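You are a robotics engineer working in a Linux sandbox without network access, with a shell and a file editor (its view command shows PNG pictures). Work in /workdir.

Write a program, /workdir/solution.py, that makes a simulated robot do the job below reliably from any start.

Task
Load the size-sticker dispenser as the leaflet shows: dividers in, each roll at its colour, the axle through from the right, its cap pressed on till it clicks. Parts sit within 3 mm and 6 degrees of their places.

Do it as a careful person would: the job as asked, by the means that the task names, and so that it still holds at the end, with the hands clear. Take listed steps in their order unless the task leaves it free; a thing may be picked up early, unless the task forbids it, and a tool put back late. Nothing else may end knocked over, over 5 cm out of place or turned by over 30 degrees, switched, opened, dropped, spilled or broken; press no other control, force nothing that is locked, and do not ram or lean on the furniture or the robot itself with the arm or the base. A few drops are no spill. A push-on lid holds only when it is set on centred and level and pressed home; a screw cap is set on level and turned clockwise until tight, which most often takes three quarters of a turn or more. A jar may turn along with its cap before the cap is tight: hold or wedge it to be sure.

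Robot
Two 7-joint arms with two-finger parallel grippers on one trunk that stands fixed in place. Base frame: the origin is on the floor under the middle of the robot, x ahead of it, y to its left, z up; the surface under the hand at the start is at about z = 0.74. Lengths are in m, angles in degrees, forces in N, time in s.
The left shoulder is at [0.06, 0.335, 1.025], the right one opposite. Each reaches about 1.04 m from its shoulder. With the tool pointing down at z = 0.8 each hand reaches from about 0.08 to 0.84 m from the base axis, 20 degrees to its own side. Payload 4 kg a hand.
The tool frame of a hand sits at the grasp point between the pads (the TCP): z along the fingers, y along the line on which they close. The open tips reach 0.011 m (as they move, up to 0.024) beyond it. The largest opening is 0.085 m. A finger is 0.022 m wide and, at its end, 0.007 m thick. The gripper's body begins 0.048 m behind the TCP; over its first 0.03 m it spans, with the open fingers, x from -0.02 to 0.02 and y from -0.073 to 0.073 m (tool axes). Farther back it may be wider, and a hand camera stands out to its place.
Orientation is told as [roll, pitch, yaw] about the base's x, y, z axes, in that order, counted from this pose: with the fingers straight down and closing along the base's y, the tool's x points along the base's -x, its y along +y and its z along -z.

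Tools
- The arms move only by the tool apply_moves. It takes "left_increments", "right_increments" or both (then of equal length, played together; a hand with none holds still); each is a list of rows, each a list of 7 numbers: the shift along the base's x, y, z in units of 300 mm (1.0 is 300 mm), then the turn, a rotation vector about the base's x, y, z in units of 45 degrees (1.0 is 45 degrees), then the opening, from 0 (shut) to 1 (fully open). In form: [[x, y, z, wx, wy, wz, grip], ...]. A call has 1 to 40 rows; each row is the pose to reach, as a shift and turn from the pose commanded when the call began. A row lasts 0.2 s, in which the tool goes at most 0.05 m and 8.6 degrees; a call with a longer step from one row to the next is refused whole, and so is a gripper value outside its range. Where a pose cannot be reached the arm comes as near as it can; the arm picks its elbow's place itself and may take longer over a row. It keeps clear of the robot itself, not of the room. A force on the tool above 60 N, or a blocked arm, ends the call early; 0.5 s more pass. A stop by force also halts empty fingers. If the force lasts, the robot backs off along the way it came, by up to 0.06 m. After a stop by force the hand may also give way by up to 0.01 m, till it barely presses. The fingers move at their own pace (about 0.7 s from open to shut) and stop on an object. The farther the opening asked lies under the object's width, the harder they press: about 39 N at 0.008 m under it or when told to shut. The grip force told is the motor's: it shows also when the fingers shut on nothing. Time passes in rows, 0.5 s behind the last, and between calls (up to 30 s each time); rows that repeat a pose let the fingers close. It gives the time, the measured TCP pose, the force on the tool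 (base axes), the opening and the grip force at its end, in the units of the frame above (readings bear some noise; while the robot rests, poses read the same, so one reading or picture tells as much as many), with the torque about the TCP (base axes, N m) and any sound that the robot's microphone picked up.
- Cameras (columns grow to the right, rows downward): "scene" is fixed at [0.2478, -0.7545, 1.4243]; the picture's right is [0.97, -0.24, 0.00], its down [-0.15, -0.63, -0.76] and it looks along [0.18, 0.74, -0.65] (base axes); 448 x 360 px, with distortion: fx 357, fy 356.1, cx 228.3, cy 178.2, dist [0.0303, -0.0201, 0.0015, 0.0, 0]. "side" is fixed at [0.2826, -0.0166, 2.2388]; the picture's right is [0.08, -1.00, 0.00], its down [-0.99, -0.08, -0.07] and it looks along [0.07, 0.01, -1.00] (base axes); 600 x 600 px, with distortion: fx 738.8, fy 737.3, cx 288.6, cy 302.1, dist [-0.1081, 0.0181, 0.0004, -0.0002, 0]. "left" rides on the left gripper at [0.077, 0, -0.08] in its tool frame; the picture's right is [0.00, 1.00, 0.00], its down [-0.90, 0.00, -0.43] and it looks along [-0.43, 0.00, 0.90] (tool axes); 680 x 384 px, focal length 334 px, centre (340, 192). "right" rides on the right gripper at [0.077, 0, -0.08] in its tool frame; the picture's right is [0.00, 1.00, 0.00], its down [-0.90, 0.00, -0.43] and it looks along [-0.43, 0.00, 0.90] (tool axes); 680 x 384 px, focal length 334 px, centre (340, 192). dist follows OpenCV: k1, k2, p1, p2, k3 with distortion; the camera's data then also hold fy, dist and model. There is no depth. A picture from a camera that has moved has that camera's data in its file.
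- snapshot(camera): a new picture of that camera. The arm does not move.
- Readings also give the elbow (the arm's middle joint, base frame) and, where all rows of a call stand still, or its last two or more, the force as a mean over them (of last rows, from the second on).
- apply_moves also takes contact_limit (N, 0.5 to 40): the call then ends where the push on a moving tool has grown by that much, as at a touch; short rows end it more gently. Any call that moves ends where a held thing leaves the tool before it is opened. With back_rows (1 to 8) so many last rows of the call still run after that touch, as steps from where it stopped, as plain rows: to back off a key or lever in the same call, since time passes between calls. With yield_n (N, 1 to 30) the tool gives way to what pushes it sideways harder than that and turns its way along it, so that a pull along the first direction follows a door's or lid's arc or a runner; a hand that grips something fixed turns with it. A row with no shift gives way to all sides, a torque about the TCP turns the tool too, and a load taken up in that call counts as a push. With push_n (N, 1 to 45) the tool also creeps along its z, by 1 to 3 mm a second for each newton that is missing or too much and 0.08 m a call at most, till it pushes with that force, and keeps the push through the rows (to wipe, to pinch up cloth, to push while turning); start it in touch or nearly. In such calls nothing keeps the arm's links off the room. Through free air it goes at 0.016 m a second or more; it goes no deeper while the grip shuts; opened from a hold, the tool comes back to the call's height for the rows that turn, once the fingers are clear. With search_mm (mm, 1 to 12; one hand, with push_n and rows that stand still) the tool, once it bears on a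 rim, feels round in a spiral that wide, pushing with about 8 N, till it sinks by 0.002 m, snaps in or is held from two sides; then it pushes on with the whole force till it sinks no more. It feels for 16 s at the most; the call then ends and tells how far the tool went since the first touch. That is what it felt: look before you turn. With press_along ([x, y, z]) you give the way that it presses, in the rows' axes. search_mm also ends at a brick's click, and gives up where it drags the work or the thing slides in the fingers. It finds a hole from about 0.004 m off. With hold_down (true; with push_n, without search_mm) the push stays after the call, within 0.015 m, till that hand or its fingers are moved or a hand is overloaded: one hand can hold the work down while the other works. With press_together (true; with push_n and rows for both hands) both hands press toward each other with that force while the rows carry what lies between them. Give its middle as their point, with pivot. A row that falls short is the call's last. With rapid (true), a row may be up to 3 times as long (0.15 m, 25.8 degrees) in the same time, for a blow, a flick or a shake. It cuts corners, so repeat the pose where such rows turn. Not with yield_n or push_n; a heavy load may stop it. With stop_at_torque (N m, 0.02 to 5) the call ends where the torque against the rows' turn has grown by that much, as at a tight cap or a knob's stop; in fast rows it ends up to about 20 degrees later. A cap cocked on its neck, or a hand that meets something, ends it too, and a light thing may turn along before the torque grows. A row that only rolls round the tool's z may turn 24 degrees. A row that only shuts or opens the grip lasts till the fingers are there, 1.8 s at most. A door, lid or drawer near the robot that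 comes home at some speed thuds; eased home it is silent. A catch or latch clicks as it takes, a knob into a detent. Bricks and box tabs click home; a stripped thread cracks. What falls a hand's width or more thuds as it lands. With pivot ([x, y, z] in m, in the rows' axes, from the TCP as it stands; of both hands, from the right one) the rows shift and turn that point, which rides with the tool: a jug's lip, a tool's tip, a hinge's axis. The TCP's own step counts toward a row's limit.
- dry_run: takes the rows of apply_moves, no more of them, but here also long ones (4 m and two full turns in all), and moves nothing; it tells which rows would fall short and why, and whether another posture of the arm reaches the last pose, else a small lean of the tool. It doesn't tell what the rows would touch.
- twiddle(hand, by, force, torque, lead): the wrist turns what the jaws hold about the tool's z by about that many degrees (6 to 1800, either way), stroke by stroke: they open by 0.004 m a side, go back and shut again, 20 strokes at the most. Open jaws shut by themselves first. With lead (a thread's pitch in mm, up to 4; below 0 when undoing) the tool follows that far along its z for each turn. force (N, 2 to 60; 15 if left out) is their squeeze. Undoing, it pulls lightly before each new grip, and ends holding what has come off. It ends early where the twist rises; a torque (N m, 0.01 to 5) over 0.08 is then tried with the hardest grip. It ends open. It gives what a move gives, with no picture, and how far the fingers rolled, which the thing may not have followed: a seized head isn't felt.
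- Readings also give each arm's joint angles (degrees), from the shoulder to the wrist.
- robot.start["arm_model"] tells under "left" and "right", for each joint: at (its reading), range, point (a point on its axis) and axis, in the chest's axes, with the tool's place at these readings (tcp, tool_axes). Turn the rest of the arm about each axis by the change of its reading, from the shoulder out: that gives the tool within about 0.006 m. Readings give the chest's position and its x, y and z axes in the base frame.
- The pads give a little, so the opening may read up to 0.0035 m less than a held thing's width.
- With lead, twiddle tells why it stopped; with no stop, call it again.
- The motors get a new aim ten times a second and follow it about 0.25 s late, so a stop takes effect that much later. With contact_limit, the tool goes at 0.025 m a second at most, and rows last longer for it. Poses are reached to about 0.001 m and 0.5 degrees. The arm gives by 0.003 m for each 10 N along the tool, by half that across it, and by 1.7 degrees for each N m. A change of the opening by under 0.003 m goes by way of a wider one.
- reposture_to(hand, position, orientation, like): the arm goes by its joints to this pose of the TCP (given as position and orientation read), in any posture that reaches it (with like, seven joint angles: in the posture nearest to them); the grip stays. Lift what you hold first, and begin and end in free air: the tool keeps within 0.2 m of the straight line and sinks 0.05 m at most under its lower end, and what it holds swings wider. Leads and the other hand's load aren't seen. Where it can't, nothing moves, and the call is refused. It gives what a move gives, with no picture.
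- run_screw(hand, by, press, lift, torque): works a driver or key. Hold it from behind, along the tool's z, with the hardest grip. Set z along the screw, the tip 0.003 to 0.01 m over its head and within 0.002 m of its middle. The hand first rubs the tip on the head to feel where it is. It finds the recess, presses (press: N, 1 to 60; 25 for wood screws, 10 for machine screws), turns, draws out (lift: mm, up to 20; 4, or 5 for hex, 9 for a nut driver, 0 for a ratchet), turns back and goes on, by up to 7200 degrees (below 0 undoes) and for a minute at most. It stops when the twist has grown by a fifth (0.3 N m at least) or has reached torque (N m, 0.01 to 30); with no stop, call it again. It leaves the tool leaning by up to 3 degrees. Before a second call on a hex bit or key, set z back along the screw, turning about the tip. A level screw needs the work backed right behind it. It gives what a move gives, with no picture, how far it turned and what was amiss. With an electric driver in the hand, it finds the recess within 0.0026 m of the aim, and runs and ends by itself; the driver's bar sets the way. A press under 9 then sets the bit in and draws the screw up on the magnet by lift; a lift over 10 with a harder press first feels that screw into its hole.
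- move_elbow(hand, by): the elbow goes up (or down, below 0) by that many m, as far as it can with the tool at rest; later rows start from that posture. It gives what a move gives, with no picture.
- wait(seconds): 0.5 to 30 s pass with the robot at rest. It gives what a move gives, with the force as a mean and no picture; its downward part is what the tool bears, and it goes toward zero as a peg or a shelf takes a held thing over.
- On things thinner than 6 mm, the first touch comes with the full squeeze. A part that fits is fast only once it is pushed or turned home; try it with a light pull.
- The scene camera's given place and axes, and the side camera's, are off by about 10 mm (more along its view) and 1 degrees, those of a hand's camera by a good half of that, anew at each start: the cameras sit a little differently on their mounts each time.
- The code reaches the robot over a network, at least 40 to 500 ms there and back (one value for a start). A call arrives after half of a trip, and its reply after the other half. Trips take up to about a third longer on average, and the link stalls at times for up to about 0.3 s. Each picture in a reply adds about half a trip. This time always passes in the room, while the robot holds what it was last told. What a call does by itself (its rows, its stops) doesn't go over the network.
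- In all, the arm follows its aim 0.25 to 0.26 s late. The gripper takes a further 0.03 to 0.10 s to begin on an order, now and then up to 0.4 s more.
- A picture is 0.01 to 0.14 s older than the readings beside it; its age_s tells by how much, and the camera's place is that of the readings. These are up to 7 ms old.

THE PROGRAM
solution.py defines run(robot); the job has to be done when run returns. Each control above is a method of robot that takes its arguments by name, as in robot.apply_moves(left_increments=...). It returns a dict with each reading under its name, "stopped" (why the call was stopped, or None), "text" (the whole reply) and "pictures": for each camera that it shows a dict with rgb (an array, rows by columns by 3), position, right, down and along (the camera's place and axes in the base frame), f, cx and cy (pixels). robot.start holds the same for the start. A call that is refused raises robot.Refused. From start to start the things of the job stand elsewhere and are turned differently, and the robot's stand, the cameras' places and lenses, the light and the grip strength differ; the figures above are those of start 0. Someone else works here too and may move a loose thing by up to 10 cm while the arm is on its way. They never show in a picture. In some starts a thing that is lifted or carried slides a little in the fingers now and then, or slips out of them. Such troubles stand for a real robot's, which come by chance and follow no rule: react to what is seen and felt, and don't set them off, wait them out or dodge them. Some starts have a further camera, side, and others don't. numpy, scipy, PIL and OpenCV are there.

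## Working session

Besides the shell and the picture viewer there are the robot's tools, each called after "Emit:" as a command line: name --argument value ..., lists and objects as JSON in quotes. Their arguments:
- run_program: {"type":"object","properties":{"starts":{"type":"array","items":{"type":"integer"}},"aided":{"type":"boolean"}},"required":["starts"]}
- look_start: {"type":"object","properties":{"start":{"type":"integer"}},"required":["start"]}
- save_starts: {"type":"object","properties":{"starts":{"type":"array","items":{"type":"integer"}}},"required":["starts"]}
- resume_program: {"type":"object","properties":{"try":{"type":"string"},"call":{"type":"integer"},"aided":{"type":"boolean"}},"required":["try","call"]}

Start 0 reads:
time_s: 0.0
left_position: [0.5088, 0.5546, 1.0188]
left_orientation: [0.1, 0.0, 0.1]
left_ft_force: [0.0, -0.1, -0.1]
left_torque: [0.02, -0.01, -0.02]
left_grip_width: 0.0851
left_gripper_force: 0.0
left_joint angles: [1.0, 32.4, 48.4, 76.4, -23.9, 81.4, -133.7]
left_elbow: [0.2916, 0.3342, 1.3767]
right_position: [0.3758, 0.0194, 1.0774]
right_orientation: [0.0, 0.0, 0.0]
right_ft_force: [0.5, 0.3, -0.4]
right_torque: [-0.02, -0.02, 0.0]
right_grip_width: 0.0853
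right_gripper_force: 0.0
right_joint angles: [48.5, 22.0, 1.3, 73.2, -0.5, 84.9, 132.7]
right_elbow: [0.1668, -0.2152, 1.417]
chest position: [0.0001, 0.0, 1.0249]
chest axes: [[1.0, 0.0004, 0.0], [-0.0004, 1.0, 0.0], [0.0, 0.0, 1.0]]
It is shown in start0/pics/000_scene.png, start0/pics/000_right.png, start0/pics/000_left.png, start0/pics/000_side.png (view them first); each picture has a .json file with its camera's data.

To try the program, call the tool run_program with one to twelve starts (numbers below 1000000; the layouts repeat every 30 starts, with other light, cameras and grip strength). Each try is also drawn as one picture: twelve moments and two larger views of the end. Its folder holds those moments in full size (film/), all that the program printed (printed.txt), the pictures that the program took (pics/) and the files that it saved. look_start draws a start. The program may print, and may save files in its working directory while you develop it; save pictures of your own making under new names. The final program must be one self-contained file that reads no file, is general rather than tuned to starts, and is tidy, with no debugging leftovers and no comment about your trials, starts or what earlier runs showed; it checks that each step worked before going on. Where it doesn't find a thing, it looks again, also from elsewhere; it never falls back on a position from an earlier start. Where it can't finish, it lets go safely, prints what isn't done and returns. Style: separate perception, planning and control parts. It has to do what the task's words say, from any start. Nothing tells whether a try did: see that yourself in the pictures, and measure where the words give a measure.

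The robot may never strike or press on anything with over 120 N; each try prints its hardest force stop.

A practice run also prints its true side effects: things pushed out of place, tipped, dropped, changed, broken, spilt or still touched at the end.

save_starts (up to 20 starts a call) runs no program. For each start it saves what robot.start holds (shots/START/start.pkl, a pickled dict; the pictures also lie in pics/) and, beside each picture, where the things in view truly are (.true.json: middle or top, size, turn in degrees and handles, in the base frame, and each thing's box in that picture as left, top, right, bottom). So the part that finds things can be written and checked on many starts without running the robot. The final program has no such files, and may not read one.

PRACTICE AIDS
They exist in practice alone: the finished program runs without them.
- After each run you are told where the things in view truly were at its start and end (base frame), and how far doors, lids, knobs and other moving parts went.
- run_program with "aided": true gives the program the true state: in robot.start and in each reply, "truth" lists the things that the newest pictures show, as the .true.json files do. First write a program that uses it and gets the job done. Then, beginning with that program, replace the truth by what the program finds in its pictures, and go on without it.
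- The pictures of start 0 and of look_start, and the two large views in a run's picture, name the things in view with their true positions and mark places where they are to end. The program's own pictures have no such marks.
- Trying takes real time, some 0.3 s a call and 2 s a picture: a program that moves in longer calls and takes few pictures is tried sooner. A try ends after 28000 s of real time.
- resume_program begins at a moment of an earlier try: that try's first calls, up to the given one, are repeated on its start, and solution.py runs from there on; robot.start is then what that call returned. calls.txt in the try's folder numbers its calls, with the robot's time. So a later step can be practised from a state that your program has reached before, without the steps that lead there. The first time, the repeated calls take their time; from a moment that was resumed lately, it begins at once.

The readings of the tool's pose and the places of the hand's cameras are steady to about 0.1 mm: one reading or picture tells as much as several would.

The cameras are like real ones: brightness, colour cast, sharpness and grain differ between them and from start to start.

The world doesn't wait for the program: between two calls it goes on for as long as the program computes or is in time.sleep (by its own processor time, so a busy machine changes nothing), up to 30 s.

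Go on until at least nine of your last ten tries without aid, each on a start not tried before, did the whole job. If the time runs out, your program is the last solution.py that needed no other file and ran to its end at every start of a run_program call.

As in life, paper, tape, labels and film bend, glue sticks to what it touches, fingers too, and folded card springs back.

```bash
cd /workdir; ls -laR . | head -60; for f in start0/pics/*.json; do echo $f; cat $f; echo; done; nproc; free -g; python3 -V
```

```text
.:
total 16
drwxr-xr-x  4 agent agent 4096 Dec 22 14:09 .
drwxr-xr-x 22 root  root  4096 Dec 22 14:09 ..
drwxr-xr-x  2 agent agent 4096 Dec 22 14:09 pics
drwxr-xr-x  3 agent agent 4096 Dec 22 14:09 start0

./pics:
total 8
drwxr-xr-x 2 agent agent 4096 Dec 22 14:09 .
drwxr-xr-x 4 agent agent 4096 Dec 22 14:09 ..

./start0:
total 12
drwxr-xr-x 3 agent agent 4096 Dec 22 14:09 .
drwxr-xr-x 4 agent agent 4096 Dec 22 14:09 ..
drwxr-xr-x 2 agent agent 4096 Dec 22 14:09 pics

./start0/pics:
total 1416
drwxr-xr-x 2 agent agent   4096 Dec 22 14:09 .
drwxr-xr-x 3 agent agent   4096 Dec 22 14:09 ..
-rw-r--r-- 1 agent agent    195 Jan  1  1970 000_left.json
-rw-r--r-- 1 agent agent 348587 Jan  1  1970 000_left.png
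-rw-r--r-- 1 agent agent    195 Jan  1  1970 000_right.json
-rw-r--r-- 1 agent agent 361685 Jan  1  1970 000_right.png
-rw-r--r-- 1 agent agent    273 Jan  1  1970 000_scene.json
-rw-r--r-- 1 agent agent 247151 Jan  1  1970 000_scene.png
-rw-r--r-- 1 agent agent    278 Jan  1  1970 000_side.json
-rw-r--r-- 1 agent agent 457581 Jan  1  1970 000_side.png
start0/pics/000_left.json
{"position": [0.4319, 0.5549, 1.1003], "right": [-0.0008, 1.0, 0.0015], "down": [0.9028, 0.0001, 0.4301], "along": [0.4301, 0.0017, -0.9028], "f": 334.5, "cx": 340.0, "cy": 192.0, "age_s": 0.021}
start0/pics/000_right.json
{"position": [0.2989, 0.0192, 1.1566], "right": [-0.0006, 1.0, 0.0005], "down": [0.9031, 0.0004, 0.4294], "along": [0.4294, 0.0007, -0.9031], "f": 334.5, "cx": 340.0, "cy": 192.0, "age_s": 0.029}
start0/pics/000_scene.json
{"position": [0.2478, -0.7545, 1.4243], "right": [0.9714, -0.2375, 0.0], "down": [-0.1545, -0.632, -0.7594], "along": [0.1803, 0.7377, -0.6506], "f": 357.0, "cx": 228.3, "cy": 178.2, "fy": 356.1, "dist": [0.0303, -0.0201, 0.0015, 0.0, 0], "model": "radial", "age_s": 0.018}
start0/pics/000_side.json
{"position": [0.2826, -0.0166, 2.2388], "right": [0.0829, -0.9966, 0.0], "down": [-0.9939, -0.0827, -0.0736], "along": [0.0734, 0.0061, -0.9973], "f": 738.8, "cx": 288.6, "cy": 302.1, "fy": 737.3, "dist": [-0.1081, 0.0181, 0.0004, -0.0002, 0], "model": "radial", "age_s": 0.016}
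2
               total        used        free      shared  buff/cache   available
Mem:               3           0           3           0           0           3
Swap:              0           0           0
Python 3.13.15
```

View /workdir/start0/pics/000_scene.png

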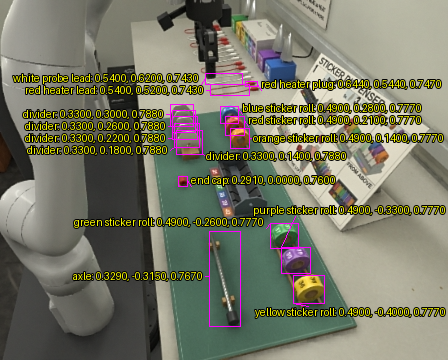

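View /workdir/start0/pics/000_right.png

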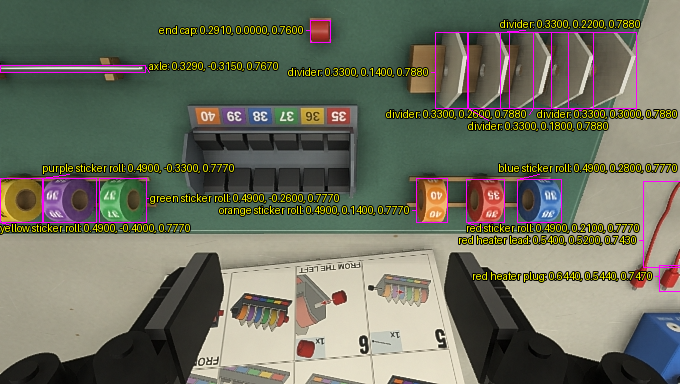

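View /workdir/start0/pics/000_left.png

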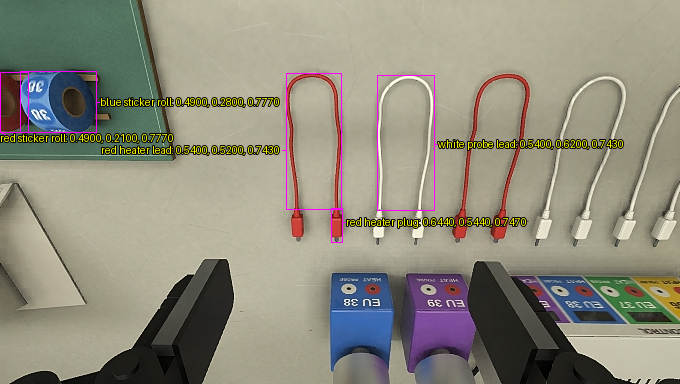

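View /workdir/start0/pics/000_side.png

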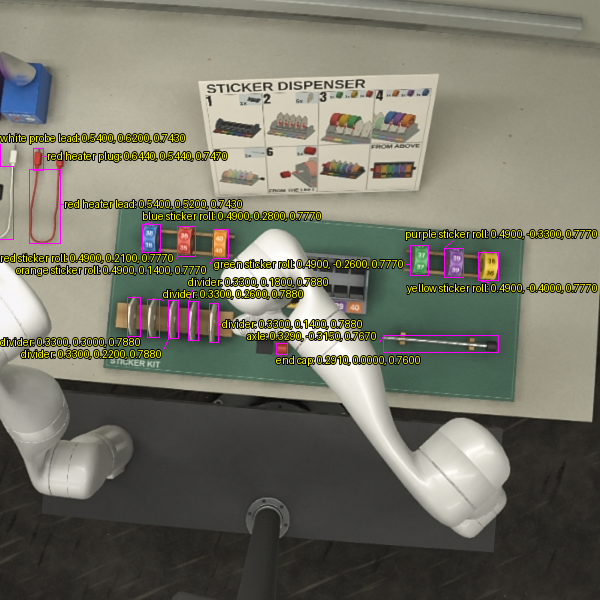

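Emit:
save_starts --starts '[0,1,2,3,4,5,6,7,8,9,10,11,12,13,14,15,16,17,18,19]'

```text
shots/0: start.pkl, pics/000_scene.true.json, pics/000_right.true.json, pics/000_left.true.json, pics/000_side.true.json
shots/1: start.pkl, pics/000_scene.true.json, pics/000_right.true.json, pics/000_left.true.json, pics/000_side.true.json
shots/2: start.pkl, pics/000_scene.true.json, pics/000_right.true.json, pics/000_left.true.json, pics/000_side.true.json
shots/3: start.pkl, pics/000_scene.true.json, pics/000_right.true.json, pics/000_left.true.json, pics/000_side.true.json
shots/4: start.pkl, pics/000_scene.true.json, pics/000_right.true.json, pics/000_left.true.json, pics/000_side.true.json
shots/5: start.pkl, pics/000_scene.true.json, pics/000_right.true.json, pics/000_left.true.json, pics/000_side.true.json
shots/6: start.pkl, pics/000_scene.true.json, pics/000_right.true.json, pics/000_left.true.json, pics/000_side.true.json
shots/7: start.pkl, pics/000_scene.true.json, pics/000_right.true.json, pics/000_left.true.json, pics/000_side.true.json
shots/8: start.pkl, pics/000_scene.true.json, pics/000_right.true.json, pics/000_left.true.json, pics/000_side.true.json
shots/9: start.pkl, pics/000_scene.true.json, pics/000_right.true.json, pics/000_left.true.json, pics/000_side.true.json
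shots/10: start.pkl, pics/000_scene.true.json, pics/000_right.true.json, pics/000_left.true.json, pics/000_side.true.json
shots/11: start.pkl, pics/000_scene.true.json, pics/000_right.true.json, pics/000_left.true.json, pics/000_side.true.json
shots/12: start.pkl, pics/000_scene.true.json, pics/000_right.true.json, pics/000_left.true.json, pics/000_side.true.json
shots/13: start.pkl, pics/000_scene.true.json, pics/000_right.true.json, pics/000_left.true.json, pics/000_side.true.json
shots/14: start.pkl, pics/000_scene.true.json, pics/000_right.true.json, pics/000_left.true.json, pics/000_side.true.json
shots/15: start.pkl, pics/000_scene.true.json, pics/000_right.true.json, pics/000_left.true.json, pics/000_side.true.json
shots/16: start.pkl, pics/000_scene.true.json, pics/000_right.true.json, pics/000_left.true.json, pics/000_side.true.json
shots/17: start.pkl, pics/000_scene.true.json, pics/000_right.true.json, pics/000_left.true.json, pics/000_side.true.json
shots/18: start.pkl, pics/000_scene.true.json, pics/000_right.true.json, pics/000_left.true.json, pics/000_side.true.json
shots/19: start.pkl, pics/000_scene.true.json, pics/000_right.true.json, pics/000_left.true.json, pics/000_side.true.json
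```

Emit:
save_starts --starts '[20,21,22,23,24,25,26,27,28,29]'

```text
shots/20: start.pkl, pics/000_scene.true.json, pics/000_right.true.json, pics/000_left.true.json, pics/000_side.true.json
shots/21: start.pkl, pics/000_scene.true.json, pics/000_right.true.json, pics/000_left.true.json, pics/000_side.true.json
shots/22: start.pkl, pics/000_scene.true.json, pics/000_right.true.json, pics/000_left.true.json, pics/000_side.true.json
shots/23: start.pkl, pics/000_scene.true.json, pics/000_right.true.json, pics/000_left.true.json, pics/000_side.true.json
shots/24: start.pkl, pics/000_scene.true.json, pics/000_right.true.json, pics/000_left.true.json, pics/000_side.true.json
shots/25: start.pkl, pics/000_scene.true.json, pics/000_right.true.json, pics/000_left.true.json, pics/000_side.true.json
shots/26: start.pkl, pics/000_scene.true.json, pics/000_right.true.json, pics/000_left.true.json, pics/000_side.true.json
shots/27: start.pkl, pics/000_scene.true.json, pics/000_right.true.json, pics/000_left.true.json, pics/000_side.true.json
shots/28: start.pkl, pics/000_scene.true.json, pics/000_right.true.json, pics/000_left.true.json, pics/000_side.true.json
shots/29: start.pkl, pics/000_scene.true.json, pics/000_right.true.json, pics/000_left.true.json, pics/000_side.true.json
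```

```bash
cd /workdir; ls -la shots/0 shots/0/pics; cat shots/0/pics/000_right.true.json; echo; python3 -c "
import pickle
d=pickle.load(open('shots/0/start.pkl','rb'))
for k,v in d.items():
    if k=='pictures':
        for c,p in v.items(): print(c,{a:(b if a!='rgb' else b.shape) for a,b in p.items()})
    else: print(k,':',v)
"
```

```text
shots/0:
total 3076
drwxr-xr-x  3 agent agent    4096 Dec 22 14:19 .
drwxr-xr-x 32 agent agent    4096 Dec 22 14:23 ..
drwxr-xr-x  2 agent agent    4096 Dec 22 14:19 pics
-rw-r--r--  1 agent agent 3135812 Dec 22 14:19 start.pkl

shots/0/pics:
total 1396
drwxr-xr-x 2 agent agent   4096 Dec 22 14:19 .
drwxr-xr-x 3 agent agent   4096 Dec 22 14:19 ..
-rw-r--r-- 1 agent agent    195 Jan  1  1970 000_left.json
-rw-r--r-- 1 agent agent 351286 Jan  1  1970 000_left.png
-rw-r--r-- 1 agent agent   2526 Jan  1  1970 000_left.true.json
-rw-r--r-- 1 agent agent    195 Jan  1  1970 000_right.json
-rw-r--r-- 1 agent agent 350649 Jan  1  1970 000_right.png
-rw-r--r-- 1 agent agent   2808 Jan  1  1970 000_right.true.json
-rw-r--r-- 1 agent agent    273 Jan  1  1970 000_scene.json
-rw-r--r-- 1 agent agent 230100 Jan  1  1970 000_scene.png
-rw-r--r-- 1 agent agent   2848 Jan  1  1970 000_scene.true.json
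-rw-r--r-- 1 agent agent    278 Jan  1  1970 000_side.json
-rw-r--r-- 1 agent agent 446761 Jan  1  1970 000_side.png
-rw-r--r-- 1 agent agent   2849 Jan  1  1970 000_side.true.json
{"time_s": 0.0, "things": [{"name": "red sticker roll", "centre": [0.49, 0.21, 0.777], "size": [0.056, 0.056, 0.025], "yaw": 0.0, "tilt": 90, "foot_top_z": [0.749, 0.805], "box": [466, 179, 504, 222]}, {"name": "yellow sticker roll", "centre": [0.49, -0.4, 0.777], "size": [0.056, 0.056, 0.025], "yaw": 0.0, "tilt": 90, "foot_top_z": [0.749, 0.805], "box": [0, 178, 43, 222]}, {"name": "green sticker roll", "centre": [0.49, -0.26, 0.777], "size": [0.056, 0.056, 0.025], "yaw": 0.0, "tilt": 90, "foot_top_z": [0.749, 0.805], "box": [99, 178, 146, 222]}, {"name": "blue sticker roll", "centre": [0.49, 0.28, 0.777], "size": [0.056, 0.056, 0.025], "yaw": 0.0, "tilt": 90, "foot_top_z": [0.749, 0.805], "box": [517, 179, 561, 222]}, {"name": "purple sticker roll", "centre": [0.49, -0.33, 0.777], "size": [0.056, 0.056, 0.025], "yaw": 0.0, "tilt": 90, "foot_top_z": [0.749, 0.805], "box": [42, 178, 96, 222]}, {"name": "orange sticker roll", "centre": [0.49, 0.14, 0.777], "size": [0.056, 0.056, 0.025], "yaw": 0.0, "tilt": 90, "foot_top_z": [0.749, 0.805], "box": [416, 178, 447, 222]}, {"name": "divider", "centre": [0.33, 0.3, 0.788], "size": [0.004, 0.076, 0.078], "yaw": -90.0, "tilt": 0, "foot_top_z": [0.749, 0.827], "box": [568, 32, 636, 108]}, {"name": "divider", "centre": [0.33, 0.26, 0.788], "size": [0.004, 0.076, 0.078], "yaw": -90.0, "tilt": 0, "foot_top_z": [0.749, 0.827], "box": [533, 32, 593, 108]}, {"name": "divider", "centre": [0.33, 0.22, 0.788], "size": [0.004, 0.076, 0.078], "yaw": -90.0, "tilt": 0, "foot_top_z": [0.749, 0.827], "box": [500, 32, 551, 108]}, {"name": "divider", "centre": [0.33, 0.18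, 0.788], "size": [0.004, 0.076, 0.078], "yaw": -90.0, "tilt": 0, "foot_top_z": [0.749, 0.827], "box": [468, 32, 509, 108]}, {"name": "divider", "centre": [0.33, 0.14, 0.788], "size": [0.004, 0.076, 0.078], "yaw": -90.0, "tilt": 0, "foot_top_z": [0.749, 0.827], "box": [435, 32, 467, 108]}, {"name": "axle", "centre": [0.329, -0.315, 0.767], "size": [0.022, 0.022, 0.23], "yaw": -180.0, "tilt": 90, "foot_top_z": [0.753, 0.78], "box": [0, 65, 145, 72]}, {"name": "end cap", "centre": [0.291, 0.0, 0.76], "size": [0.022, 0.022, 0.02], "yaw": 0.0, "tilt": 90, "foot_top_z": [0.748, 0.772], "box": [310, 20, 330, 42]}, {"name": "red heater lead", "centre": [0.54, 0.52, 0.743], "corners": [[0.475, 0.538, 0.742], [0.473, 0.501, 0.742], [0.622, 0.496, 0.747], [0.622, 0.544, 0.747]], "top_z": 0.747, "box": [643, 181, 680, 267]}, {"name": "white probe lead", "centre": [0.54, 0.62, 0.743], "corners": [[0.476, 0.636, 0.742], [0.478, 0.599, 0.742], [0.622, 0.596, 0.747], [0.622, 0.644, 0.747]], "top_z": 0.747}, {"name": "red heater plug", "centre": [0.644, 0.544, 0.747], "size": [0.014, 0.014, 0.048], "yaw": -90.0, "tilt": 90, "foot_top_z": [0.74, 0.754], "box": [659, 265, 680, 291]}]}
stopped : None
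text : time_s: 0.0
left_position: [0.5088, 0.5546, 1.0188]
left_orientation: [0.1, 0.0, 0.1]
left_ft_force: [0.0, -0.1, -0.1]
left_torque: [0.02, -0.01, -0.02]
left_grip_width: 0.0851
left_gripper_force: 0.0
left_joint angles: [1.0, 32.4, 48.4, 76.4, -23.9, 81.4, -133.7]
left_elbow: [0.2916, 0.3342, 1.3767]
right_position: [0.3758, 0.0194, 1.0774]
right_orientation: [0.0, 0.0, 0.0]
right_ft_force: [0.5, 0.3, -0.4]
right_torque: [-0.02, -0.02, 0.0]
right_grip_width: 0.0853
right_gripper_force: 0.0
right_joint angles: [48.5, 22.0, 1.3, 73.2, -0.5, 84.9, 132.7]
right_elbow: [0.1668, -0.2152, 1.417]
chest position: [0.0001, 0.0, 1.0249]
chest axes: [[1.0, 0.0004, 0.0], [-0.0004, 1.0, 0.0], [0.0, 0.0, 1.0]]
time_s : 0.0
left_position : [0.5088, 0.5546, 1.0188]
left_orientation : [0.1, 0.0, 0.1]
left_ft_force : [0.0, -0.1, -0.1]
left_torque : [0.02, -0.01, -0.02]
left_grip_width : 0.0851
left_gripper_force : 0.0
left_joint angles : [1.0, 32.4, 48.4, 76.4, -23.9, 81.4, -133.7]
left_elbow : [0.2916, 0.3342, 1.3767]
right_position : [0.3758, 0.0194, 1.0774]
right_orientation : [0.0, 0.0, 0.0]
right_ft_force : [0.5, 0.3, -0.4]
right_torque : [-0.02, -0.02, 0.0]
right_grip_width : 0.0853
right_gripper_force : 0.0
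right_joint angles : [48.5, 22.0, 1.3, 73.2, -0.5, 84.9, 132.7]
right_elbow : [0.1668, -0.2152, 1.417]
chest position : [0.0001, 0.0, 1.0249]
chest axes : [[1.0, 0.0004, 0.0], [-0.0004, 1.0, 0.0], [0.0, 0.0, 1.0]]
scene {'position': array([ 0.2478, -0.7545,  1.4243]), 'right': array([ 0.9714, -0.2375,  0.    ]), 'down': array([-0.1545, -0.632 , -0.7594]), 'along': array([ 0.1803,  0.7377, -0.6506]), 'f': 357.0, 'cx': 228.3, 'cy': 178.2, 'fy': 356.1, 'dist': array([ 0.0303, -0.0201,  0.0015,  0.    ,  0.    ]), 'model': 'radial', 'age_s': 0.018, 'rgb': (360, 448, 3)}
right {'position': array([0.2989, 0.0192, 1.1566]), 'right': array([-6.e-04,  1.e+00,  5.e-04]), 'down': array([9.031e-01, 4.000e-04, 4.294e-01]), 'along': array([ 4.294e-01,  7.000e-04, -9.031e-01]), 'f': 334.5, 'cx': 340.0, 'cy': 192.0, 'age_s': 0.029, 'rgb': (384, 680, 3)}
left {'position': array([0.4319, 0.5549, 1.1003]), 'right': array([-8.0e-04,  1.0e+00,  1.5e-03]), 'down': array([9.028e-01, 1.000e-04, 4.301e-01]), 'along': array([ 0.4301,  0.0017, -0.9028]), 'f': 334.5, 'cx': 340.0, 'cy': 192.0, 'age_s': 0.021, 'rgb': (384, 680, 3)}
side {'position': array([ 0.2826, -0.0166,  2.2388]), 'right': array([ 0.0829, -0.9966,  0.    ]), 'down': array([-0.9939, -0.0827, -0.0736]), 'along': array([ 0.0734,  0.0061, -0.9973]), 'f': 738.8, 'cx': 288.6, 'cy': 302.1, 'fy': 737.3, 'dist': array([-0.1081,  0.0181,  0.0004, -0.0002,  0.    ]), 'model': 'radial', 'age_s': 0.016, 'rgb': (600, 600, 3)}
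arm_model : {'left': {'at': [0.97, 32.42, 48.4, 76.42, -23.9, 81.42, -133.7], 'range': [[-175.0, 175.0], [-126.0, 126.0], [-175.0, 175.0], [2.0, 145.0], [-175.0, 175.0], [-117.0, 117.0], [-175.0, 175.0]], 'point': [[0.06, 0.33, -0.1284], [0.0601, 0.3354, 0.0], [0.173, 0.3398, 0.1776], [0.2897, 0.3336, 0.3526], [0.436, 0.4785, 0.3193], [0.5084, 0.5542, 0.3036], [0.5087, 0.5542, 0.1361]], 'axis': [[0.0, 0.0, -1.0], [0.0168, 0.9999, 0.0], [0.5361, -0.009, 0.8441], [-0.62, 0.6745, 0.4009], [0.6828, 0.7155, -0.1478], [-0.7234, 0.6904, 0.0002], [0.0008, 0.0012, -1.0]], 'slides': [False, False, False, False, False, False, False], 'tcp': [0.5088, 0.5544, -0.0059], 'tool_axes': [[-1.0, -0.0006, -0.0008], [-0.0006, 1.0, 0.0012], [0.0008, 0.0012, -1.0]]}, 'right': {'at': [48.52, 21.97, 1.26, 73.17, -0.47, 84.86, 132.71], 'range': [[-175.0, 175.0], [-126.0, 126.0], [-175.0, 175.0], [2.0, 145.0], [-175.0, 175.0], [-117.0, 117.0], [-175.0, 175.0]], 'point': [[0.06, -0.33, -0.1284], [0.064, -0.3336, 0.0], [0.1209, -0.2788, 0.1951], [0.1684, -0.2155, 0.3902], [0.3044, -0.0586, 0.3714], [0.3758, 0.0191, 0.362], [0.3757, 0.0192, 0.1945]], 'axis': [[0.0, 0.0, 1.0], [-0.7492, 0.6623, 0.0], [-0.2478, -0.2803, -0.9274], [-0.7355, 0.6774, -0.0082], [-0.6753, -0.7321, 0.0895], [-0.7351, 0.678, 0.0], [0.0, 0.0, 1.0]], 'slides': [False, False, False, False, False, False, False], 'tcp': [0.3757, 0.0192, 0.0525], 'tool_axes': [[-1.0, -0.0003, 0.0], [-0.0003, 1.0, 0.0], [0.0, 0.0, -1.0]]}}
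```

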